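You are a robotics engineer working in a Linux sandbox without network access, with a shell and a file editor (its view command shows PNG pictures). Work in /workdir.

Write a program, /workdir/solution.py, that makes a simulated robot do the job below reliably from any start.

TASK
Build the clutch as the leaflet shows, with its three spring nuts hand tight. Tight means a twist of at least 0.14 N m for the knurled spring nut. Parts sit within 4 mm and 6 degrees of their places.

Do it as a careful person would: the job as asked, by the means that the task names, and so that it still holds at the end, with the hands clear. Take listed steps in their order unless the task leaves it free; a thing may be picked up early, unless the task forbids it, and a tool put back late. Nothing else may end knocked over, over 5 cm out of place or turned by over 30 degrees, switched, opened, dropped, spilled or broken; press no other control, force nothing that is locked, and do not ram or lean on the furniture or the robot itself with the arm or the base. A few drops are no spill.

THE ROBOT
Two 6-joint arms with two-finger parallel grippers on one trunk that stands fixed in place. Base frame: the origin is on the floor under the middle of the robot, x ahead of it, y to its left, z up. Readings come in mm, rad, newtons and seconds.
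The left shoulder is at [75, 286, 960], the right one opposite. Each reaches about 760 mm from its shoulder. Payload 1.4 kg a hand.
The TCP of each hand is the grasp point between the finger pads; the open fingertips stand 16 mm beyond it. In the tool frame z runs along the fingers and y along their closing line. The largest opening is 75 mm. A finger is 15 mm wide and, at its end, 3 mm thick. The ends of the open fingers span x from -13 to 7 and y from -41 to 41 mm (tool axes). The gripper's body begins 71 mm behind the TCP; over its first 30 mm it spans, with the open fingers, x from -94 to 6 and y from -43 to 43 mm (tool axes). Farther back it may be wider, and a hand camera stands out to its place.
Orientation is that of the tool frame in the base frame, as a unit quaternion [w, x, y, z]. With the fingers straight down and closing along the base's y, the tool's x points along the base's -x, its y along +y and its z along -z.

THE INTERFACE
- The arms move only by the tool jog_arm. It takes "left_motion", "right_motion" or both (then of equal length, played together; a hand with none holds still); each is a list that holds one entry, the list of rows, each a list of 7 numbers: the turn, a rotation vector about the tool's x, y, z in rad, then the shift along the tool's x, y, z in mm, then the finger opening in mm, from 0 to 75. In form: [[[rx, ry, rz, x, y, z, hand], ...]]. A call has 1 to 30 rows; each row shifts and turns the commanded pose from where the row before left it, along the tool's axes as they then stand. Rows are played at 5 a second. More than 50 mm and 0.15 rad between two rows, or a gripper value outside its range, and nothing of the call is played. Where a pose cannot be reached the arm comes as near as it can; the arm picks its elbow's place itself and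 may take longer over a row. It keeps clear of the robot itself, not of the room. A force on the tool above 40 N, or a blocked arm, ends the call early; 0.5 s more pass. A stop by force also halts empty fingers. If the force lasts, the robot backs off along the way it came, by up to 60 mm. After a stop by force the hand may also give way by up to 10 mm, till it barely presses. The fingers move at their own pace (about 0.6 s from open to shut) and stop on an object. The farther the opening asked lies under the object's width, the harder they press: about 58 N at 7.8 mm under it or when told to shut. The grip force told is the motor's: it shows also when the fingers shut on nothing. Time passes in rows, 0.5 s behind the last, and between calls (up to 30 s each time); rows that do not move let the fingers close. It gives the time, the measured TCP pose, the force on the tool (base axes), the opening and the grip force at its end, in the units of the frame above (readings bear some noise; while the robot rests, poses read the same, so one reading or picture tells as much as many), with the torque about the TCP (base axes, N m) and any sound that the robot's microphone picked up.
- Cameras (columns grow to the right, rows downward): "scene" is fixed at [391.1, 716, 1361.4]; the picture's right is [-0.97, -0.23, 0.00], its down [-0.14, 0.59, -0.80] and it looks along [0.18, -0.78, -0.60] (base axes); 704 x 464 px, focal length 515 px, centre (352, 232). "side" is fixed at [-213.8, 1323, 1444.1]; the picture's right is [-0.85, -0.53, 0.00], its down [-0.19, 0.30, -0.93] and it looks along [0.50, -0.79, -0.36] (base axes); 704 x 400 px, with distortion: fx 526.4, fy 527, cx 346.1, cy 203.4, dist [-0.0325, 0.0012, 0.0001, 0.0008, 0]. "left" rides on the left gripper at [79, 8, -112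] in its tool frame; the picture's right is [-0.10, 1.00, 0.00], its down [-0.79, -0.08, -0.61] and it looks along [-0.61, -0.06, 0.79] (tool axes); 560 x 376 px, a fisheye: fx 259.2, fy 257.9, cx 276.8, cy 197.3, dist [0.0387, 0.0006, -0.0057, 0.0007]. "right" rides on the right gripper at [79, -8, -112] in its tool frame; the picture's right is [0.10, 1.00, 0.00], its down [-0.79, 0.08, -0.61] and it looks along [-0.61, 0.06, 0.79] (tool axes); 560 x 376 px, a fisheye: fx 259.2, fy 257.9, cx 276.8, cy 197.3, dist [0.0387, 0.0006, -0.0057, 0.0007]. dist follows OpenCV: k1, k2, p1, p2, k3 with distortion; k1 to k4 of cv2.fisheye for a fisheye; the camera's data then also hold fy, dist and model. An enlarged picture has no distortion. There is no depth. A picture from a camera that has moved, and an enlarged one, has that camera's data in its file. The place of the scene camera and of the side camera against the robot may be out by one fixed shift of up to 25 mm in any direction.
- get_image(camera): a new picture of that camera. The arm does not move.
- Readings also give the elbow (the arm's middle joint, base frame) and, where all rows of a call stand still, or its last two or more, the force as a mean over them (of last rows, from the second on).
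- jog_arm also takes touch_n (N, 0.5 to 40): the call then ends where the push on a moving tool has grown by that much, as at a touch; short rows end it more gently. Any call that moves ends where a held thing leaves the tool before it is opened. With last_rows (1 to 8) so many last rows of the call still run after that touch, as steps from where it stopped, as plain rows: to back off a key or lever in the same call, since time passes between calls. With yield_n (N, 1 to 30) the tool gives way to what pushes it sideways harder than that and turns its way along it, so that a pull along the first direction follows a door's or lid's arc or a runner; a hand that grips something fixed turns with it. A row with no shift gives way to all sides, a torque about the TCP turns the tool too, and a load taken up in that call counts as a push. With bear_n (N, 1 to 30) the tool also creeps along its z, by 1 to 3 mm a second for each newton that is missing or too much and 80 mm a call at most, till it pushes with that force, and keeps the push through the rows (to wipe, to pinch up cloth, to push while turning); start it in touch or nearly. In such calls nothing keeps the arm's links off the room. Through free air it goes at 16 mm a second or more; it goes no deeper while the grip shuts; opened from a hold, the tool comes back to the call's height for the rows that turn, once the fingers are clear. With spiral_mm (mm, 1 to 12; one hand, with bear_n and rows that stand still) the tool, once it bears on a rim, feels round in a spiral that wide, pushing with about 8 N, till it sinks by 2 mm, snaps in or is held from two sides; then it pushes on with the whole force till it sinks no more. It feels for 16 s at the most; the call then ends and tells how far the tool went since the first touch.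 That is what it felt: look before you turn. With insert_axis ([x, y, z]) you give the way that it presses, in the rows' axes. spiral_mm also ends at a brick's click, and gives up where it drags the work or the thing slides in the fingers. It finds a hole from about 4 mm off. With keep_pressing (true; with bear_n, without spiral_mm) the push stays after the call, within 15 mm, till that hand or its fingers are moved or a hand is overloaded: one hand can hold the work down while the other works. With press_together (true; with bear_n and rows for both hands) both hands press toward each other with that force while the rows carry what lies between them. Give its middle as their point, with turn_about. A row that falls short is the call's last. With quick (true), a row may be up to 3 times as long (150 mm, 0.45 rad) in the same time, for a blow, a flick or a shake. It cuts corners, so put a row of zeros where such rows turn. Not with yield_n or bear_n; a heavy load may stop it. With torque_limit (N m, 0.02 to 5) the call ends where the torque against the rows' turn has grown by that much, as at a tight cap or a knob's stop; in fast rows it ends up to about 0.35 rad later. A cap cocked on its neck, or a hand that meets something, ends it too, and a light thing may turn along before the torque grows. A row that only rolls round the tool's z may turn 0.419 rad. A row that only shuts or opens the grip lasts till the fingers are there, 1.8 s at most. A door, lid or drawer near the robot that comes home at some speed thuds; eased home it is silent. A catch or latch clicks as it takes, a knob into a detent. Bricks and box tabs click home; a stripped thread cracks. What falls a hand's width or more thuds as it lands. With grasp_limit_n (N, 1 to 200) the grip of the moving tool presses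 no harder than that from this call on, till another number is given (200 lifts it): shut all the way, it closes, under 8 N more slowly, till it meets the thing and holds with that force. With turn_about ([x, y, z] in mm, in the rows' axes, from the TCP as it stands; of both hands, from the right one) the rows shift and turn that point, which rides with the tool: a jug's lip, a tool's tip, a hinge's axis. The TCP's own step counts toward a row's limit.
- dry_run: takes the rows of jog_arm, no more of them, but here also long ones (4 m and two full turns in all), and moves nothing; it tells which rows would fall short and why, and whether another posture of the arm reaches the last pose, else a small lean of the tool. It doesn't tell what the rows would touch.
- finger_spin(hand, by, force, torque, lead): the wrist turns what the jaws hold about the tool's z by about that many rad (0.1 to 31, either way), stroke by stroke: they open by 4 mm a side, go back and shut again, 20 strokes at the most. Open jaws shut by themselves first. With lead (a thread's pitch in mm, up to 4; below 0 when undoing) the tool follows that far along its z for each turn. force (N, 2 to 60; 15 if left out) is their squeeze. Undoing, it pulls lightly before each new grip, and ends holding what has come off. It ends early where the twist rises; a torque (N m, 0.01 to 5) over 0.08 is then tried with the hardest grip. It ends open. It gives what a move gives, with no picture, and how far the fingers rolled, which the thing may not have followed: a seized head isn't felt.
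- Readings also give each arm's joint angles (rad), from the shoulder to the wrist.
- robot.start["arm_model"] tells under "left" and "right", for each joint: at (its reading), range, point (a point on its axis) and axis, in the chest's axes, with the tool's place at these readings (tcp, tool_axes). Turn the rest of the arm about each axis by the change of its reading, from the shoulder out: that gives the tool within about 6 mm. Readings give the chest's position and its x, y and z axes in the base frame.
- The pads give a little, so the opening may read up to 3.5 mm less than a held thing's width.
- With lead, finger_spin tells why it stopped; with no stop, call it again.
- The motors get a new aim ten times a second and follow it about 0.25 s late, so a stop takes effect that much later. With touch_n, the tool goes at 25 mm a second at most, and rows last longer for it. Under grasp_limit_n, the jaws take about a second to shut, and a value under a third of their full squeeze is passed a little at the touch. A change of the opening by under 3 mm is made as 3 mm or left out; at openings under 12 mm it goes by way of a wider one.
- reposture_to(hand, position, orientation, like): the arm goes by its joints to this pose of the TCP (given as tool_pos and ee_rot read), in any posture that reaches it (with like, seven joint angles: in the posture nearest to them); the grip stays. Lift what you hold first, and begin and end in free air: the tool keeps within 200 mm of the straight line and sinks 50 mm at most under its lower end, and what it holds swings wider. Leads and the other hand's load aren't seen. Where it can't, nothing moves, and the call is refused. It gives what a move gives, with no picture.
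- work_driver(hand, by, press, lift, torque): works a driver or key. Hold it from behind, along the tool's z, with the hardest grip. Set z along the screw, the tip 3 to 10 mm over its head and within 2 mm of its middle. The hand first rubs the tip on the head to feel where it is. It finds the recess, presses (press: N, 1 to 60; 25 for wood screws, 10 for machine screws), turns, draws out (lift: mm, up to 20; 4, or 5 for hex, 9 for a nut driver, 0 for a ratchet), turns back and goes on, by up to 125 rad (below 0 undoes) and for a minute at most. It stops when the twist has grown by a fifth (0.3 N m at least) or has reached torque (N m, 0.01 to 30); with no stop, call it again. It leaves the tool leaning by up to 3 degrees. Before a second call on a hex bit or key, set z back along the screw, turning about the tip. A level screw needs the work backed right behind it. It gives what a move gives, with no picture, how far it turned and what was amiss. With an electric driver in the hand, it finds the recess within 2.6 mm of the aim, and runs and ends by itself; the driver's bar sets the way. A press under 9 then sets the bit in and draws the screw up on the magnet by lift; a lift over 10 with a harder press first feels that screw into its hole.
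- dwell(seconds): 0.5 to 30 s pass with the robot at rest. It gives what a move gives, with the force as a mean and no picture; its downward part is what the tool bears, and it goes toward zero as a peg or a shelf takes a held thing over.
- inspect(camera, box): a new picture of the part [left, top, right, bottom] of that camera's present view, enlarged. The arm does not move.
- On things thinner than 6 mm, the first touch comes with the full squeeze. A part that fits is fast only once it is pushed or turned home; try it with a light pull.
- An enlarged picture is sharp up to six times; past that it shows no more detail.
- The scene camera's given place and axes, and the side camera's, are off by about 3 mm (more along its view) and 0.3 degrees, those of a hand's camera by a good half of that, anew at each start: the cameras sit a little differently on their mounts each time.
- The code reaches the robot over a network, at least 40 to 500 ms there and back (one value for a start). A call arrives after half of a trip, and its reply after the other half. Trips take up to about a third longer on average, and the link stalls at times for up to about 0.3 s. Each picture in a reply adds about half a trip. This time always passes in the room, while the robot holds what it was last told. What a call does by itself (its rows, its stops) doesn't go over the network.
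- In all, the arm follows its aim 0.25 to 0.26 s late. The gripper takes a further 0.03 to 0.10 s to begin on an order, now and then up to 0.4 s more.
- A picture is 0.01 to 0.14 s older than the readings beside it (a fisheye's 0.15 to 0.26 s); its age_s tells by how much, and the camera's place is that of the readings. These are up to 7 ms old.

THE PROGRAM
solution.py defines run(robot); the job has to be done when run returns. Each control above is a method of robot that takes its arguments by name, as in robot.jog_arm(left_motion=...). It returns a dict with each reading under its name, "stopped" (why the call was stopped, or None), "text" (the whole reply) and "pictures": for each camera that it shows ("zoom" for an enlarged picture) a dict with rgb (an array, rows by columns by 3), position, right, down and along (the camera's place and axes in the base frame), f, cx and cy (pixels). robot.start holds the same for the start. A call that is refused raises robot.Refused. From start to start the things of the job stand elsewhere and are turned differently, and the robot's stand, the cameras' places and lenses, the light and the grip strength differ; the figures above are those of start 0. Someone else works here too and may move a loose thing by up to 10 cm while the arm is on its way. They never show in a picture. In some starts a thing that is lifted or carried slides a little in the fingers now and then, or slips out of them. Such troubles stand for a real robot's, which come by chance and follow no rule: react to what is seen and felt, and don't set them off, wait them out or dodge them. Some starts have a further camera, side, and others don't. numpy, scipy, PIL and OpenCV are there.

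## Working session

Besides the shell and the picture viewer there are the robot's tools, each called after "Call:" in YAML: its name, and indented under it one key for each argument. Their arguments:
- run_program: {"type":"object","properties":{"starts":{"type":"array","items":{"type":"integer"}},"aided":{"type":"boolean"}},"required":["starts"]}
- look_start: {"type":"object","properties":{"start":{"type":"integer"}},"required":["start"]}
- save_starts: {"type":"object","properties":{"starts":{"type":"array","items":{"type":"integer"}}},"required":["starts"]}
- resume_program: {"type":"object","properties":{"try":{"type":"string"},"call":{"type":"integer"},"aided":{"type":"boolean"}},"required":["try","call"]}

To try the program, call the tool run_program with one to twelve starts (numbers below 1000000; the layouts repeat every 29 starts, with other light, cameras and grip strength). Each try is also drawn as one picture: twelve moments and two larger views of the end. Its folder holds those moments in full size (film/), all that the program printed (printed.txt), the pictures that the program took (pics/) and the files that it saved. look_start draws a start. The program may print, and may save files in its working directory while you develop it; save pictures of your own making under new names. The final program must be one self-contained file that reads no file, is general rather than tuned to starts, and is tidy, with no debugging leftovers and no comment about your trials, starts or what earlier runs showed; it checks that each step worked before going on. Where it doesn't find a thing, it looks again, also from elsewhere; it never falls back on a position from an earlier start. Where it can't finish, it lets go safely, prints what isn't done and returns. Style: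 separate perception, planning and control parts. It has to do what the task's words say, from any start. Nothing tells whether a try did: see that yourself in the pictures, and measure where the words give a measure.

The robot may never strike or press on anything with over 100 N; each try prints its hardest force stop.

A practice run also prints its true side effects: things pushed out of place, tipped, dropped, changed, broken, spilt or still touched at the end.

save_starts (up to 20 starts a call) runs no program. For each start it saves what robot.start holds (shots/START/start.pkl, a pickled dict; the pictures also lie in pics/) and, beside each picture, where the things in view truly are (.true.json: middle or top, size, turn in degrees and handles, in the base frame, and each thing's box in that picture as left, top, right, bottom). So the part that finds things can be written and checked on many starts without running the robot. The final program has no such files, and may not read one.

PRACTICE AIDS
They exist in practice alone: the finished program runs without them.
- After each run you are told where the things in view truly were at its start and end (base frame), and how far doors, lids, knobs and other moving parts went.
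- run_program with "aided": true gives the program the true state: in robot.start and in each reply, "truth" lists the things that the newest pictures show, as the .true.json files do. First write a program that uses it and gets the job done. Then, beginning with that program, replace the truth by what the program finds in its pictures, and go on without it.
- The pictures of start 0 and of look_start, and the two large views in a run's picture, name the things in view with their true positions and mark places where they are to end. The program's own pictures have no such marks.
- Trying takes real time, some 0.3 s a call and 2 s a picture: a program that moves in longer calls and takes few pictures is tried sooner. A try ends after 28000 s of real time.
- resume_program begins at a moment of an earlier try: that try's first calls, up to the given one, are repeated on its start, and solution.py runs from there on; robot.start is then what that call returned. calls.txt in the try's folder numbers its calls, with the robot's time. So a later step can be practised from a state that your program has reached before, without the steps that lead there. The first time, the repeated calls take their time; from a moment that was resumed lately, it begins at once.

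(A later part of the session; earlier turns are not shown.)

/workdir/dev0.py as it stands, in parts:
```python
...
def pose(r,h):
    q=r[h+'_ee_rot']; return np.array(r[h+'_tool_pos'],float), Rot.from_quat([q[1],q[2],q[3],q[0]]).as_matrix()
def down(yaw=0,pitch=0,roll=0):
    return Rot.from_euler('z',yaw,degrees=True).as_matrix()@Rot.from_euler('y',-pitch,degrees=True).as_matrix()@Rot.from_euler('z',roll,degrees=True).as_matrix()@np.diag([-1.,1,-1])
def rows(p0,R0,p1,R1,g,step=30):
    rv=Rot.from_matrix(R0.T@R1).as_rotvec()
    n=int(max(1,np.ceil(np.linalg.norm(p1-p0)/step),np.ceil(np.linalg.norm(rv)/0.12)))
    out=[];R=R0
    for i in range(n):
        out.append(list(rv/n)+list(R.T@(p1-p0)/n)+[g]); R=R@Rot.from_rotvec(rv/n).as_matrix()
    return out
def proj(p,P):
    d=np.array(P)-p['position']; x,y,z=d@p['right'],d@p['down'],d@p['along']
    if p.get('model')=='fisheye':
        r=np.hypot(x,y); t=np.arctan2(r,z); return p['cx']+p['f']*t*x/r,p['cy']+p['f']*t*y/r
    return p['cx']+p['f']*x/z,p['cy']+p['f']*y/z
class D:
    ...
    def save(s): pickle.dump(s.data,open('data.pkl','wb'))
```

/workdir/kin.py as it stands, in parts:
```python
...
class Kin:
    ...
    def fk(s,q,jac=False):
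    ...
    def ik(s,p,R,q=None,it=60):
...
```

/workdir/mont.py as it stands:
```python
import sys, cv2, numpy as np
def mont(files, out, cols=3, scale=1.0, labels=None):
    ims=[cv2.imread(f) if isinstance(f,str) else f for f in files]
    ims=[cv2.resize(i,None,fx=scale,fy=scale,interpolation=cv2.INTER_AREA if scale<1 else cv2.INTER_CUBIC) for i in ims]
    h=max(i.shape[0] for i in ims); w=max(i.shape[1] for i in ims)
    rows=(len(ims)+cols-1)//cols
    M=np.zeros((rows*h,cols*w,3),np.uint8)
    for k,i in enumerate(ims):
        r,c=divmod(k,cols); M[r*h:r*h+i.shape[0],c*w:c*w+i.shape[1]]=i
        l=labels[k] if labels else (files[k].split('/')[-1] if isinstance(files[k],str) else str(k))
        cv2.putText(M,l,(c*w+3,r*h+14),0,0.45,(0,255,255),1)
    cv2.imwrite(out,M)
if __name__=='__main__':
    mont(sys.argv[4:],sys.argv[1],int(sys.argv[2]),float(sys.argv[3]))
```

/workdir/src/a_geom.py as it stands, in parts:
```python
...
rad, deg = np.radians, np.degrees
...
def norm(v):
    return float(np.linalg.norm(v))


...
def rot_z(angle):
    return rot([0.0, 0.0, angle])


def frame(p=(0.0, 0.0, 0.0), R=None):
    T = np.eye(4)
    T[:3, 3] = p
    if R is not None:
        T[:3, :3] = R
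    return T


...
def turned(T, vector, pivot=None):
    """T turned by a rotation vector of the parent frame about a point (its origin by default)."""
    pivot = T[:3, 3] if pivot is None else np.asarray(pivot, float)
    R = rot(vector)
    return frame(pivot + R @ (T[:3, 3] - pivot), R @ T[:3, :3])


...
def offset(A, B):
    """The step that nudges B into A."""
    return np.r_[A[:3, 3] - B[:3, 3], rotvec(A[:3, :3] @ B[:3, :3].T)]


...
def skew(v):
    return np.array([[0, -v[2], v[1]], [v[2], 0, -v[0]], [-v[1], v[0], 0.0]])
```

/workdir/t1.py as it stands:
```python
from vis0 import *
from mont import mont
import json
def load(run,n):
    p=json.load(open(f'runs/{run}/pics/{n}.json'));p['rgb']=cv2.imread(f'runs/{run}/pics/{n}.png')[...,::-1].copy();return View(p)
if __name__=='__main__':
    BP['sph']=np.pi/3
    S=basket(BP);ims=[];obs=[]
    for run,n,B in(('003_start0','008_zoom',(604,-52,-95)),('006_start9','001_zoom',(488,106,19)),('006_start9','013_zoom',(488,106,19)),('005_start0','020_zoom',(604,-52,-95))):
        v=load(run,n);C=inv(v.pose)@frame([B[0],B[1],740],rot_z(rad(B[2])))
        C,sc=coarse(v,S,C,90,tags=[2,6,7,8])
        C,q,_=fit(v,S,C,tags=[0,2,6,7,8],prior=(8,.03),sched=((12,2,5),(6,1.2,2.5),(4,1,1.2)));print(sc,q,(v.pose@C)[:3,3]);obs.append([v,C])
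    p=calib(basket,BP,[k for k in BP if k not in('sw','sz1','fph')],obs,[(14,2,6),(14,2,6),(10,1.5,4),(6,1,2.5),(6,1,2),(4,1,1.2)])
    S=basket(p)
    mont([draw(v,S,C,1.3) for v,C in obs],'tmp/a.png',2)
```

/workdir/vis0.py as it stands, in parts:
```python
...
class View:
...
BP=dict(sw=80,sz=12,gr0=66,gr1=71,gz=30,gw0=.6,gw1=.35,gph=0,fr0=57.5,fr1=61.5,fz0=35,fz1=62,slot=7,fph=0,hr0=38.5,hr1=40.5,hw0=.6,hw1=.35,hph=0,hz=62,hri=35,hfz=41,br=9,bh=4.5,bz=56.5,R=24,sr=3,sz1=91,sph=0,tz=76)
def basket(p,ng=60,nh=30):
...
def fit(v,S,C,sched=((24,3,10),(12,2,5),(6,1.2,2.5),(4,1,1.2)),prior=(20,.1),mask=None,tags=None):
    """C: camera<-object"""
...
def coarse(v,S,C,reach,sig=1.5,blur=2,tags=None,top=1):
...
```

View /workdir/tmp/a.png

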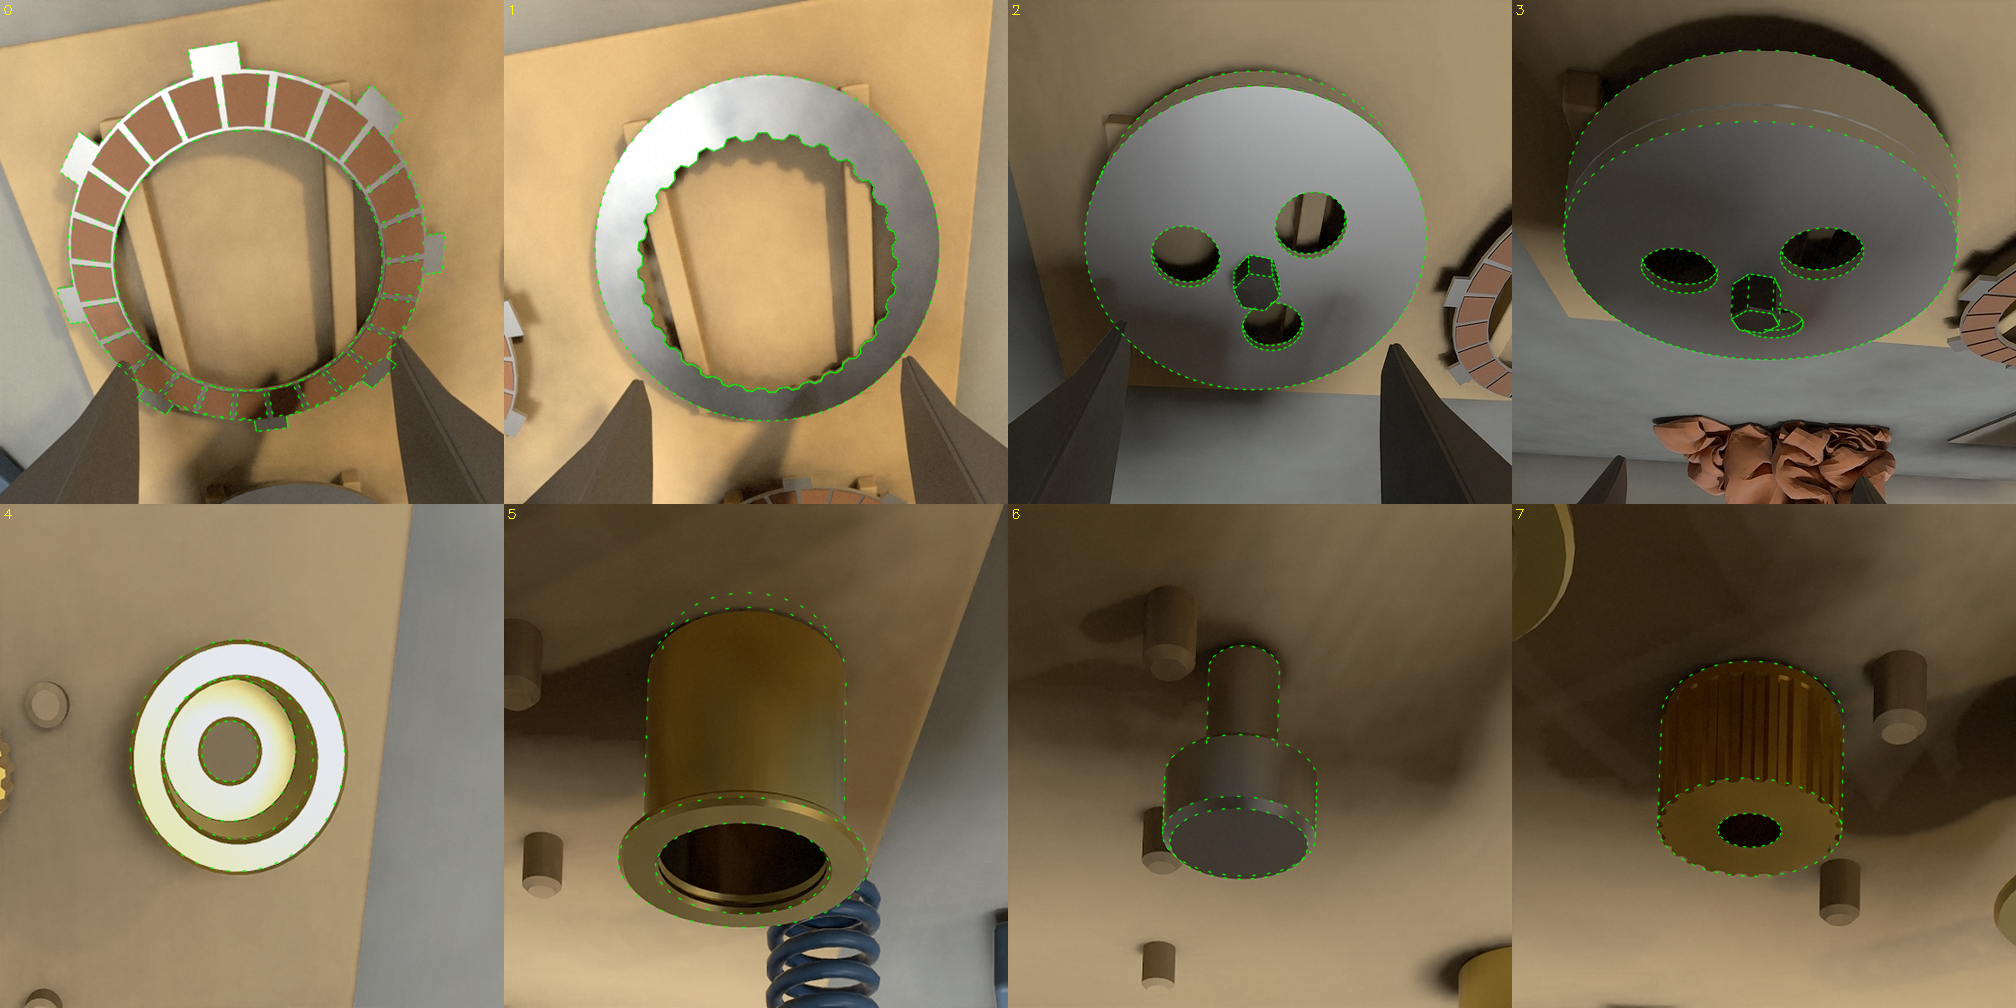

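```bash
cd /workdir
cat > solution.py <<'E'
import sys; sys.path.insert(0,'/workdir')
from dev0 import *
from kin import Kin
import json
def run(robot):
    d=D(robot); rng=np.random.default_rng(1)
    B=np.array([t for t in robot.start['truth'] if t['name']=='clutch basket'][0]['centre']); json.dump(robot.start['truth'],open('truth.json','w'))
    for h,sy in (('right',-1),('left',1)):
        k=Kin(robot.start['arm_model'][h]); pic0=robot.start['pictures'][h]; p0,R0=pose(robot.start,h)
        def campic(p,R):
            M=R@R0.T; q=dict(pic0); q['position']=p+M@(pic0['position']-p0)
            for a in('right','down','along'): q[a]=M@pic0[a]
            return q
        def jgo(q1,g):
            p,R=d.c[h]; q0,_,_=k.ik(p,R); n=int(np.ceil(np.abs(q1-q0).max()/0.06))+1; rr=[]
            for i in range(1,n+1):
                p1,R1=k.fk(q0+(q1-q0)*i/n); rr+=rows(p,R,p1,R1,g,45); p,R=p1,R1
            for i in range(0,len(rr),30): d.r=robot.jog_arm(**{h+'_motion':[rr[i:i+30]]})
            d.c[h]=(p,R)
            d.r=robot.jog_arm(**{h+'_motion':[[[0]*6+[g]]]})
            print(h,pose(d.r,h)[0]-p,d.r['stopped'],[d.r[x] for x in d.r if 'out of' in x],file=d.log)
        n=0
        while n<22:
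            p=B+[rng.uniform(-170,0),sy*rng.uniform(-20,250 if n%2 else 60),rng.uniform(90,150)]
            az=np.degrees(np.arctan2(p[1]-300*sy,p[0]-60))
            R=down(az+rng.uniform(-45,45),rng.uniform(0,45),rng.uniform(-40,40) if n%3==0 else 0)
            q,e,m=k.ik(p,R)
            if e>.1 or m<.08: continue
            u,v=proj(campic(p,R),B)
            if not(90<u<470 and 50<v<170): continue
            jgo(q,75); c=campic(*pose(d.r,h)); d.zoom(h,B,259*85/np.linalg.norm(c['position']-B),c); n+=1
        # fingers against the table
        q,e,m=k.ik(np.array([B[0]-110,B[1],900]),down(-sy*30,15))
        for g in (75,50,25,0):
            jgo(q,g); d.r=robot.dwell(seconds=0.5)
            x=robot.inspect(camera=h,box=[170,150,390,330] if g>30 else [220,150,340,260]); d.data.append((h+'_fing',x['pictures']['zoom'],{kk:v for kk,v in d.r.items() if kk not in('pictures','text')}))
        jgo(k.at,75)
    d.save()
E
```

```text
(no output)
```

Call:
run_program:
  starts: [2,5]
  aided: true

```text
start 2: the program ran to its end; ended at 269 s after 169 calls; force stops 0; side effects: none; picture: runs/007_start2/film.png
truly, at the start (base frame, mm): clutch basket middle [558.0, -1.0, 786.0], turned -74.0 degrees; friction plate middle [475.0, 190.0, 760.0], turned -89.0 degrees; steel plate middle [472.0, 340.0, 759.0], turned -89.0 degrees; friction plate middle [622.0, 343.0, 760.0], turned -89.0 degrees; steel plate middle [625.0, 193.0, 759.0], turned -89.0 degrees; friction plate middle [620.0, -190.0, 760.0], turned -90.0 degrees; clutch lifter middle [522.0, -347.0, 759.0], turned -39.0 degrees; pressure plate middle [620.0, -340.0, 770.0], turned -90.0 degrees; spring cup middle [414.0, -184.0, 760.0], turned -64.0 degrees; clutch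 spring middle [457.0, -175.0, 765.0], turned 125.0 degrees; spring cup middle [499.0, -215.0, 760.0], turned -157.0 degrees; clutch spring middle [433.0, -389.0, 765.0], turned 91.0 degrees; spring cup middle [533.0, -390.0, 760.0], turned 155.0 degrees; clutch spring middle [533.0, -278.0, 765.0], turned -80.0 degrees; knurled spring nut middle [416.0, -128.0, 755.0], turned 31.0 degrees; knurled spring nut middle [406.0, -355.0, 755.0], turned -61.0 degrees
truly, at the end (base frame, mm): clutch basket middle [558.0, -1.0, 786.0], turned -74.0 degrees; friction plate middle [475.0, 190.0, 760.0], turned -89.0 degrees; steel plate middle [472.0, 340.0, 759.0], turned -89.0 degrees; friction plate middle [622.0, 343.0, 760.0], turned -89.0 degrees; steel plate middle [625.0, 193.0, 759.0], turned -89.0 degrees; friction plate middle [620.0, -190.0, 760.0], turned -90.0 degrees; clutch lifter middle [522.0, -347.0, 759.0], turned -39.0 degrees; pressure plate middle [620.0, -340.0, 770.0], turned -90.0 degrees; spring cup middle [414.0, -184.0, 760.0], turned -64.0 degrees; clutch spring middle [457.0, -175.0, 765.0], turned 125.0 degrees; spring cup middle [499.0, -215.0, 760.0], turned -157.0 degrees; clutch spring middle [433.0, -389.0, 765.0], turned 91.0 degrees; spring cup middle [533.0, -390.0, 760.0], turned 155.0 degrees; clutch spring middle [533.0, -278.0, 765.0], turned -80.0 degrees; knurled spring nut middle [416.0, -128.0, 755.0], turned 31.0 degrees; knurled spring nut middle [406.0, -355.0, 755.0], turned -61.0 degrees

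start 5: the program ran to its end; ended at 226 s after 168 calls; force stops 0; side effects: none; picture: runs/007_start5/film.png
truly, at the start (base frame, mm): clutch basket middle [528.0, 3.0, 786.0], turned -20.0 degrees; friction plate middle [470.0, 190.0, 760.0], turned -90.0 degrees; steel plate middle [470.0, 340.0, 759.0], turned -90.0 degrees; friction plate middle [620.0, 340.0, 760.0], turned -90.0 degrees; steel plate middle [620.0, 190.0, 759.0], turned -90.0 degrees; friction plate middle [620.0, -190.0, 760.0], turned -90.0 degrees; clutch lifter middle [414.0, -355.0, 759.0], turned 50.0 degrees; pressure plate middle [599.0, -369.0, 766.0], turned 92.0 degrees; spring cup middle [372.0, -269.0, 751.0], turned 82.0 degrees; clutch spring middle [474.0, -177.0, 765.0], turned 12.0 degrees; spring cup middle [509.0, -343.0, 760.0], turned 61.0 degrees; clutch spring middle [430.0, -390.0, 765.0], turned 154.0 degrees; spring cup middle [513.0, -270.0, 760.0], turned 127.0 degrees; clutch spring middle [468.0, -331.0, 765.0], turned 176.0 degrees; knurled spring nut middle [423.0, -129.0, 755.0], turned -78.0 degrees; knurled spring nut middle [490.0, -221.0, 755.0], turned 47.0 degrees
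truly, at the end (base frame, mm): clutch basket middle [528.0, 3.0, 786.0], turned -20.0 degrees; friction plate middle [470.0, 190.0, 760.0], turned -90.0 degrees; steel plate middle [470.0, 340.0, 759.0], turned -90.0 degrees; friction plate middle [620.0, 340.0, 760.0], turned -90.0 degrees; steel plate middle [620.0, 190.0, 759.0], turned -90.0 degrees; friction plate middle [620.0, -190.0, 760.0], turned -90.0 degrees; clutch lifter middle [414.0, -355.0, 759.0], turned 50.0 degrees; pressure plate middle [599.0, -369.0, 766.0], turned 92.0 degrees; spring cup middle [372.0, -269.0, 751.0], turned 82.0 degrees; clutch spring middle [474.0, -177.0, 765.0], turned 12.0 degrees; spring cup middle [509.0, -343.0, 760.0], turned 61.0 degrees; clutch spring middle [430.0, -390.0, 765.0], turned 154.0 degrees; spring cup middle [513.0, -270.0, 760.0], turned 127.0 degrees; clutch spring middle [468.0, -331.0, 765.0], turned 176.0 degrees; knurled spring nut middle [423.0, -129.0, 755.0], turned -78.0 degrees; knurled spring nut middle [490.0, -221.0, 755.0], turned 47.0 degrees
```

```bash
cd /workdir; cat > t4.py <<'E'
from t1 import *
from dev0 import pose
import time
BP.update({'sw': 80.0, 'sz': 10.5, 'gr0': 67.167, 'gr1': 71.809, 'gz': 33.283, 'gw0': 0.598, 'gw1': 0.4, 'gph': 0.029, 'fr0': 58.578, 'fr1': 62.347, 'fz0': 39.463, 'fz1': 63.154, 'slot': 7.755, 'fph': 0.0, 'hr0': 39.86, 'hr1': 41.251, 'hw0': 0.703, 'hw1': 0.286, 'hph': 0.0, 'hz': 61.212, 'hri': 36.513, 'hfz': 39.532, 'br': 8.945, 'bh': 4.31, 'bz': 52.683, 'R': 24.121, 'sr': 2.75, 'sz1': 89.025, 'sph': 1.571, 'tz': 76.511})
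np.set_printoptions(precision=2,suppress=True,linewidth=200)
if __name__=='__main__':
  S=basket(BP,54);out=[]
  for run in('007_start2','007_start5'):
    t=[t for t in json.load(open(f'runs/{run}/truth.json')) if t['name']=='clutch basket'][0];B=frame([*t['centre'][:2],741.7],rot_z(rad(t['yaw'])))
    for cam,pic,r in pickle.load(open(f'runs/{run}/data.pkl','rb')):
        if not cam.endswith('zoom'):continue
        h=cam[:-5];v=View(pic);best=None
        for dy in(-.06,0,.06):
            C=inv(v.pose)@turned(B,[0,0,dy]);C,sc=coarse(v,S,C,120,tags=[0,2,6,7,8],blur=3)
            C,q,_=fit(v,S,C,prior=(8,.05),sched=((24,3,10),(12,2,5),(6,1.2,2.5),(4,1,1.2),(4,1,1.2)))
            if best is None or q>best[0]:best=(q,C)
            if q>.66:break
        q,C=best;T=frame(*pose(r,h));Tt=B@inv(C)@inv(v.pose)@T;e=offset(inv(T)@Tt,np.eye(4))
        qq=np.array(r[h+'_joint angles'])[[0,1,3,4,5,6]]
        if run[-1]=='2':print(h,'%.2f'%q,qq,e[:3],deg(e[3:]))
        out.append((run,h,q,qq,T,Tt,C))
  pickle.dump(out,open('tmp/armerr.pkl','wb'))
E
time python3 t4.py
```

```text
right 0.68 [ 0.53  0.84  1.    1.11  1.41 -0.58] [-0.65  0.2  -0.2 ] [ 0.73 -1.91 -0.15]
right 0.72 [0.5  0.71 1.19 0.82 1.99 0.72] [ 1.36  0.59 -3.57] [-1.82 -0.71  0.53]
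right 0.74 [0.62 0.85 0.83 1.11 1.68 0.3 ] [ 1.13  0.91 -1.37] [-1.09 -1.61  0.27]
right 0.69 [0.57 0.24 2.   0.35 1.79 0.64] [ 0.96  0.9  -4.88] [-1.92 -1.1   0.11]
right 0.73 [ 0.51  0.6   1.24  0.91  1.42 -0.34] [-1.43  2.22 -2.29] [ 0.13 -1.97 -0.47]
right 0.73 [ 0.4   0.4   1.86  0.24  1.41 -0.21] [-1.94  0.64 -4.42] [-0.37 -2.09 -0.48]
right 0.72 [ 0.64  0.82  0.89  1.02  1.58 -0.34] [-0.65  1.72 -1.44] [ 0.02 -1.92 -0.02]
right 0.75 [ 0.45  0.72  1.34  0.52  1.2  -0.52] [-1.83  1.67 -2.93] [ 0.28 -1.74 -0.83]
right 0.73 [0.58 1.03 0.64 1.11 1.93 0.76] [ 1.73 -1.18 -1.18] [-1.62 -0.74  0.69]
right 0.72 [ 0.3  -0.04  2.16  0.42  1.2  -0.71] [-2.68 -0.06 -5.3 ] [ 0.71 -2.06 -0.93]
right 0.72 [0.6  0.87 0.95 0.79 1.73 0.27] [ 0.71  0.22 -2.54] [-1.1  -1.55  0.17]
right 0.71 [0.49 0.43 1.6  0.66 1.61 0.07] [-0.01  1.81 -3.11] [-0.84 -1.93 -0.05]
right 0.70 [ 0.77  0.56  1.47  0.68  1.73 -0.31] [-1.18  2.97 -1.78] [-0.05 -1.9   0.28]
right 0.72 [ 0.19  0.34  1.79  0.3   1.45 -0.14] [-2.6  -1.49 -5.69] [-0.58 -2.17 -0.32]
right 0.71 [0.71 0.34 1.72 0.5  1.77 0.3 ] [ 0.5   1.87 -3.9 ] [-1.21 -1.56  0.19]
right 0.74 [ 0.09  0.33  1.73  0.69  1.44 -0.06] [-1.87 -2.17 -3.21] [-0.81 -2.27 -0.32]
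right 0.74 [ 0.45  0.53  1.57  0.64  1.13 -0.77] [-1.51  0.41 -2.99] [ 0.94 -1.7  -0.81]
right 0.71 [0.56 0.09 1.98 0.52 1.78 0.33] [-0.11  0.06 -4.62] [-1.36 -1.65  0.43]
right 0.70 [ 0.53  0.46  1.55  0.69  1.32 -0.29] [-1.42  2.84 -2.22] [ 0.05 -1.95 -0.6 ]
right 0.70 [0.66 0.29 1.85 0.39 1.68 0.17] [ 0.02  1.48 -4.23] [-0.99 -1.77  0.07]
right 0.72 [ 0.53  0.99  0.57  1.34  1.54 -0.15] [-0.76  0.54  1.48] [-0.39 -1.86 -0.01]
right 0.72 [ 0.48  0.84  1.04  0.94  1.29 -1.07] [-2.96  0.88 -1.27] [ 1.28 -1.3  -0.66]
left 0.69 [ 0.52  0.65  1.4   0.63  1.31 -0.39] [-1.46 -9.1  -5.7 ] [-0.65 -3.9   2.99]
left 0.68 [0.61 0.21 2.01 0.38 2.12 0.71] [  6.15  -6.76 -12.05] [ 2.99 -1.82 -0.14]
left 0.68 [0.71 0.56 1.53 0.58 1.77 0.37] [  4.23 -11.09  -8.16] [ 2.24 -3.12  1.05]
left 0.68 [0.42 0.95 0.8  1.12 1.52 0.31] [ 3.11 -8.16 -2.93] [ 2.38 -3.11  2.19]
left 0.65 [0.7  0.47 1.67 0.54 1.67 0.2 ] [  2.86 -11.89  -7.37] [ 1.71 -3.62  1.49]
left 0.41 [0.39 0.08 2.   0.66 1.91 0.67] [ 12.47 -15.57  -0.42] [ 3.24 -3.35 -1.2 ]
left 0.67 [ 0.48  0.75  1.3   0.51  1.06 -0.44] [-1.69 -8.27 -6.93] [-0.86 -3.5   3.84]
left 0.70 [ 0.65  0.71  1.03  1.2   1.37 -0.76] [-5.19 -7.39 -1.62] [-1.96 -3.47  2.45]
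left 0.68 [ 0.72  0.77  1.15  1.17  1.53 -0.64] [-5.02 -9.02 -0.12] [-1.43 -3.86  1.81]
left 0.65 [0.61 0.5  1.5  0.77 1.58 0.08] [  2.56 -12.76  -6.06] [ 1.36 -3.87  2.  ]
left 0.69 [ 0.66  0.58  1.38  0.7   1.48 -0.18] [ -1.18 -10.54  -5.8 ] [ 0.04 -3.92  2.25]
left 0.67 [ 0.3   0.26  1.97  0.3   1.1  -0.56] [-3.12 -8.37 -9.24] [-1.23 -3.72  3.97]
left 0.51 [0.57 0.56 1.51 0.56 1.99 1.31] [  3.45  -8.31 -11.89] [2.09 1.84 0.39]
left 0.67 [ 0.46  0.05  2.19  0.14  1.41 -0.17] [ -1.87 -10.72 -11.76] [ 0.34 -4.08  2.84]
left 0.68 [ 0.64  1.03  0.48  1.41  1.56 -0.05] [-5.14 -7.59  2.84] [ 1.14 -3.61  1.97]
left 0.67 [0.14 0.39 1.54 1.   1.62 0.49] [ 6.43 -3.29 -6.5 ] [ 3.17 -3.01  1.65]
left 0.66 [ 0.68  0.72  1.1   1.04  1.53 -0.15] [ -0.15 -12.26  -3.11] [ 0.31 -3.98  2.03]
left 0.66 [0.43 0.87 0.88 1.17 1.65 0.32] [ 4.68 -8.21 -4.01] [ 2.49 -3.1   1.7 ]
left 0.69 [0.58 0.6  1.29 0.82 1.65 0.69] [ 7.57 -8.82 -8.1 ] [ 3.1  -2.36  1.54]
left 0.69 [ 0.64  0.58  1.4   0.8   1.33 -0.56] [-3.51 -8.26 -3.59] [-1.35 -3.72  2.7 ]
left 0.70 [0.64 1.02 0.54 1.25 1.6  0.08] [ -2.65 -10.77   0.69] [ 1.66 -3.42  1.98]
left 0.70 [ 0.56  0.52  1.66  0.25  1.68 -0.57] [ -4.88  -6.8  -11.15] [-1.07 -3.81  1.82]
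real	0m16.481s
user	0m15.900s
sys	0m0.681s
```

```bash
cd /workdir; cat > t5.py <<'E'
from vis0 import *
from kin import Kin
np.set_printoptions(precision=2,suppress=True,linewidth=200)
out=pickle.load(open('tmp/armerr.pkl','rb'));st=pickle.load(open('shots/0/start.pkl','rb'))
for run in('007_start2','007_start5'):
  for h in('right','left'):
    k=Kin(st['arm_model'][h]);D=[o for o in out if o[0]==run and o[1]==h and o[2]>.6]
    def design(mode):
        A=[];y=[]
        for _,_,_,q,T,Tt,C in D:
            p,R,J=k.fk(q,True);e=offset(Tt,T)
            cols=[J*rad(1),np.vstack([R,np.zeros((3,3))])]
            pr=[[3]*6,[3]*3]
            if 'toolrot' in mode: cols.append(np.vstack([np.zeros((3,3)),R*rad(1)]));pr.append([3]*3)
            if 'base' in mode: cols.append(np.vstack([np.eye(3),np.zeros((3,3))]));pr.append([3]*3)
            if 'baserot' in mode: cols.append(np.vstack([-skew(p-[60,0,960]),np.eye(3)])*rad(1));pr.append([.5]*3)
            if 'grav' in mode:
                Jc=J[:3]+np.cross(J[3:].T,R@[-44,0,-120]).T;tau=Jc[2]/300
                cols.append(J*rad(1)*tau);pr.append([1]*6)
            if 'gain' in mode: cols.append(J*rad(1)*(q-[.5,.6,1.3,.7,1.57,0]));pr.append([1]*6)
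            W=np.diag([1,1,1]+[1/rad(.25)]*3)
            A.append(W@np.hstack(cols));y.append(W@e)
        pr=np.concatenate(pr);A=np.vstack(A);y=np.concatenate(y)
        x=np.linalg.solve(A.T@A/.25+np.diag(pr**-2.),A.T@y/.25);r=(y-A@x).reshape(-1,6)*[1,1,1,.25,.25,.25]
        print(run,h,len(D),mode,'rms',r.std(0),'x',x)
    for m in([],['base'],['base','toolrot'],['base','grav'],['base','gain'],['base','toolrot','grav','gain','baserot']):design(m)
E
python3 t5.py
```

```text
007_start2 right 22 [] rms [1.4  1.68 2.33 0.11 0.11 0.14] x [ 0.03 -1.16  1.83 -2.42 -0.69 -0.07  2.17 -0.97 -1.95]
007_start2 right 22 ['base'] rms [0.49 0.81 0.6  0.13 0.1  0.14] x [-0.04  0.38  0.13 -2.43 -0.71 -0.13 -0.54 -1.24 -0.45 -9.22 -4.5   2.63]
007_start2 right 22 ['base', 'toolrot'] rms [0.48 0.81 0.6  0.13 0.1  0.14] x [-0.02  0.36  0.15 -2.48 -0.75 -0.44 -0.49 -1.02 -0.36  0.05  0.06  0.34 -9.18 -4.8   2.62]
007_start2 right 22 ['base', 'grav'] rms [0.45 0.73 0.53 0.11 0.07 0.14] x [ 0.02 -1.26  0.58 -2.01 -0.68 -0.07 -0.82 -1.24 -0.7  -7.26 -3.9  -1.69  0.   -0.67  0.37 -0.87 -0.83  0.  ]
007_start2 right 22 ['base', 'gain'] rms [0.46 0.71 0.5  0.11 0.07 0.13] x [ 0.02 -0.23  0.1  -1.79 -0.69 -0.08 -0.96 -1.27 -1.06 -7.51 -4.   -2.26 -0.22  0.4  -0.07 -0.23 -0.23 -0.06]
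007_start2 right 22 ['base', 'toolrot', 'grav', 'gain', 'baserot'] rms [0.42 0.71 0.26 0.05 0.05 0.1 ] x [ 0.62  0.56 -0.38 -1.88 -1.13 -0.4  -0.91 -1.17 -0.51  0.06  0.04  0.5  -4.36 -4.74 -2.55 -0.13 -0.69 -0.62  0.    0.16 -0.46 -0.26 -0.07  0.   -0.18  0.53  0.03 -0.09 -0.31 -0.04]
007_start2 left 20 [] rms [1.67 2.46 3.98 0.2  0.31 0.17] x [ 0.66 -2.77  4.56 -5.52 -0.85 -1.36  5.31 -3.18 -4.21]
007_start2 left 20 ['base'] rms [1.46 0.9  1.28 0.14 0.18 0.17] x [ -0.64   0.26   1.96  -6.07  -1.31  -2.5    3.6   -3.47  -2.3  -17.76  -0.56  10.36]
007_start2 left 20 ['base', 'toolrot'] rms [1.46 0.91 1.29 0.11 0.17 0.17] x [ -0.65   0.22   1.97  -6.12  -1.29  -0.5    3.67  -1.97  -2.23   0.04   0.09   2.01 -17.98  -0.6   10.16]
007_start2 left 20 ['base', 'grav'] rms [1.37 0.73 1.1  0.12 0.12 0.16] x [ -0.6   -2.89   3.54  -5.35  -1.31  -2.47   2.66  -3.6   -3.14 -14.38  -2.18   2.72   0.    -1.27   1.11  -0.38  -2.16   0.  ]
007_start2 left 20 ['base', 'gain'] rms [1.28 0.76 0.88 0.13 0.11 0.18] x [ -0.64  -1.67   2.68  -4.81  -1.33  -2.5    2.96  -3.62  -2.01 -12.98  -3.23   0.5    0.22   0.94  -0.31  -0.55  -0.51  -0.07]
007_start2 left 20 ['base', 'toolrot', 'grav', 'gain', 'baserot'] rms [1.2  0.73 0.65 0.09 0.13 0.18] x [ 0.38 -0.32  1.58 -4.17 -1.76 -0.48  2.58 -1.83 -2.08 -0.06 -0.12  1.89 -7.3  -2.92 -0.74  0.11 -0.63  1.05  0.    0.59 -1.01  2.6  -0.19  0.    0.22  1.26 -0.4  -1.   -0.69 -0.02]
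007_start5 right 22 [] rms [0.69 1.19 0.86 0.24 0.17 0.15] x [-0.11  0.39 -0.19  0.77  0.47 -1.35 -2.04 -0.9   3.97]
007_start5 right 22 ['base'] rms [0.72 1.   0.88 0.24 0.16 0.16] x [ 0.03  0.35  0.14  0.55  0.51 -1.21 -0.98 -1.36  5.22  1.38 -0.29  2.78]
007_start5 right 22 ['base', 'toolrot'] rms [0.73 1.03 0.89 0.18 0.15 0.17] x [ 0.07  0.32  0.15  0.42  0.59 -1.16 -0.9  -1.44  5.35  0.04  0.21 -0.05  1.01 -0.6   2.6 ]
007_start5 right 22 ['base', 'grav'] rms [0.72 0.98 0.73 0.17 0.11 0.16] x [-0.04 -1.24  1.37  0.75  0.53 -1.3  -0.98 -1.28  6.1   2.43  1.18 -0.12  0.   -0.64  1.13 -2.19 -1.3   0.  ]
007_start5 right 22 ['base', 'gain'] rms [0.68 0.86 0.7  0.18 0.11 0.12] x [ 0.06 -0.21 -0.26  1.52  0.62 -1.3  -1.55 -1.2   5.31  2.12  0.33 -2.26 -0.69  0.65  0.23 -0.22 -0.42  0.15]
007_start5 right 22 ['base', 'toolrot', 'grav', 'gain', 'baserot'] rms [0.62 0.75 0.5  0.14 0.1  0.08] x [-0.18 -0.29 -0.12  1.1  -0.01 -1.13 -1.55 -1.54  5.55  0.06  0.06  0.05  1.21 -0.02 -3.34 -0.27 -0.81  0.17  0.   -0.49  0.18 -2.09  0.15 -0.   -0.54  0.49  0.43  0.18 -0.42 -0.03]
007_start5 left 22 [] rms [1.43 1.8  2.21 0.15 0.08 0.14] x [-0.27 -1.5   2.36 -2.54 -1.28  4.21 -0.4   0.18  0.11]
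007_start5 left 22 ['base'] rms [0.59 0.7  0.49 0.15 0.08 0.14] x [-0.28  0.32  0.01 -2.13 -1.3   4.2  -2.67 -0.18 -0.6  -8.54  5.51  0.23]
007_start5 left 22 ['base', 'toolrot'] rms [0.59 0.71 0.51 0.13 0.07 0.14] x [-0.26  0.25  0.04 -2.22 -1.25  2.64 -2.52 -1.38 -0.5   0.05  0.16 -1.58 -8.75  5.65 -0.11]
007_start5 left 22 ['base', 'grav'] rms [0.57 0.71 0.47 0.11 0.05 0.13] x [-0.29 -0.62  0.14 -1.95 -1.31  4.19 -2.85 -0.29  0.22 -7.92  5.18 -1.12  0.   -0.39  0.02 -0.57 -2.33 -0.  ]
007_start5 left 22 ['base', 'gain'] rms [0.56 0.69 0.5  0.11 0.06 0.12] x [-0.26 -0.   -0.06 -1.74 -1.3   4.22 -2.97 -0.29  0.4  -8.17  5.63 -1.36 -0.09  0.27  0.04 -0.13 -0.53  0.01]
007_start5 left 22 ['base', 'toolrot', 'grav', 'gain', 'baserot'] rms [0.56 0.68 0.25 0.07 0.05 0.13] x [ 0.44  0.14 -0.17 -1.97 -1.56  2.68 -3.22 -1.34  0.69 -0.01 -0.05 -1.65 -4.88  6.17 -0.48  0.04 -0.47  0.7   0.   -0.26 -0.11 -0.62 -0.06  0.   -0.13  0.15  0.13  0.15 -0.66 -0.01]
```

```bash
cd /workdir; stat -c '%y %n' runs/007_start*/solution.py runs/007_start*/data.pkl runs/007_start*/film.png; df -h . | tail -1; du -sh runs
python3 -c "
from mont import mont
import pickle,cv2,numpy as np
D=pickle.load(open('runs/007_start2/data.pkl','rb'))
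F=[d for d in D if d[0].endswith('fing')]
print([(d[0],d[2][d[0][:-5]+'_finger_gap'],d[1]['f']) for d in F])
mont([(255*(d[1]['rgb'][...,::-1]/255)**.6).astype(np.uint8) for d in F[:4]],'tmp/a.png',4,.85)
"
```

```text
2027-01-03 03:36:06.639693904 +0000 runs/007_start2/solution.py
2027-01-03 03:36:07.257110697 +0000 runs/007_start5/solution.py
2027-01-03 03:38:45.111119792 +0000 runs/007_start2/data.pkl
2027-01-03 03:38:29.039119205 +0000 runs/007_start5/data.pkl
1970-01-01 00:00:00.000000000 +0000 runs/007_start2/film.png
1970-01-01 00:00:00.000000000 +0000 runs/007_start5/film.png
/dev/vda        252G  1.8G   80G   3% /
242M	runs
[('right_fing', 75.0, 571.4), ('right_fing', 50.0, 571.4), ('right_fing', 25.1, 1169.9), ('right_fing', 0.0, 1169.9), ('left_fing', 75.0, 571.4), ('left_fing', 50.0, 571.4), ('left_fing', 25.1, 1169.9), ('left_fing', 0.0, 1169.9)]
```

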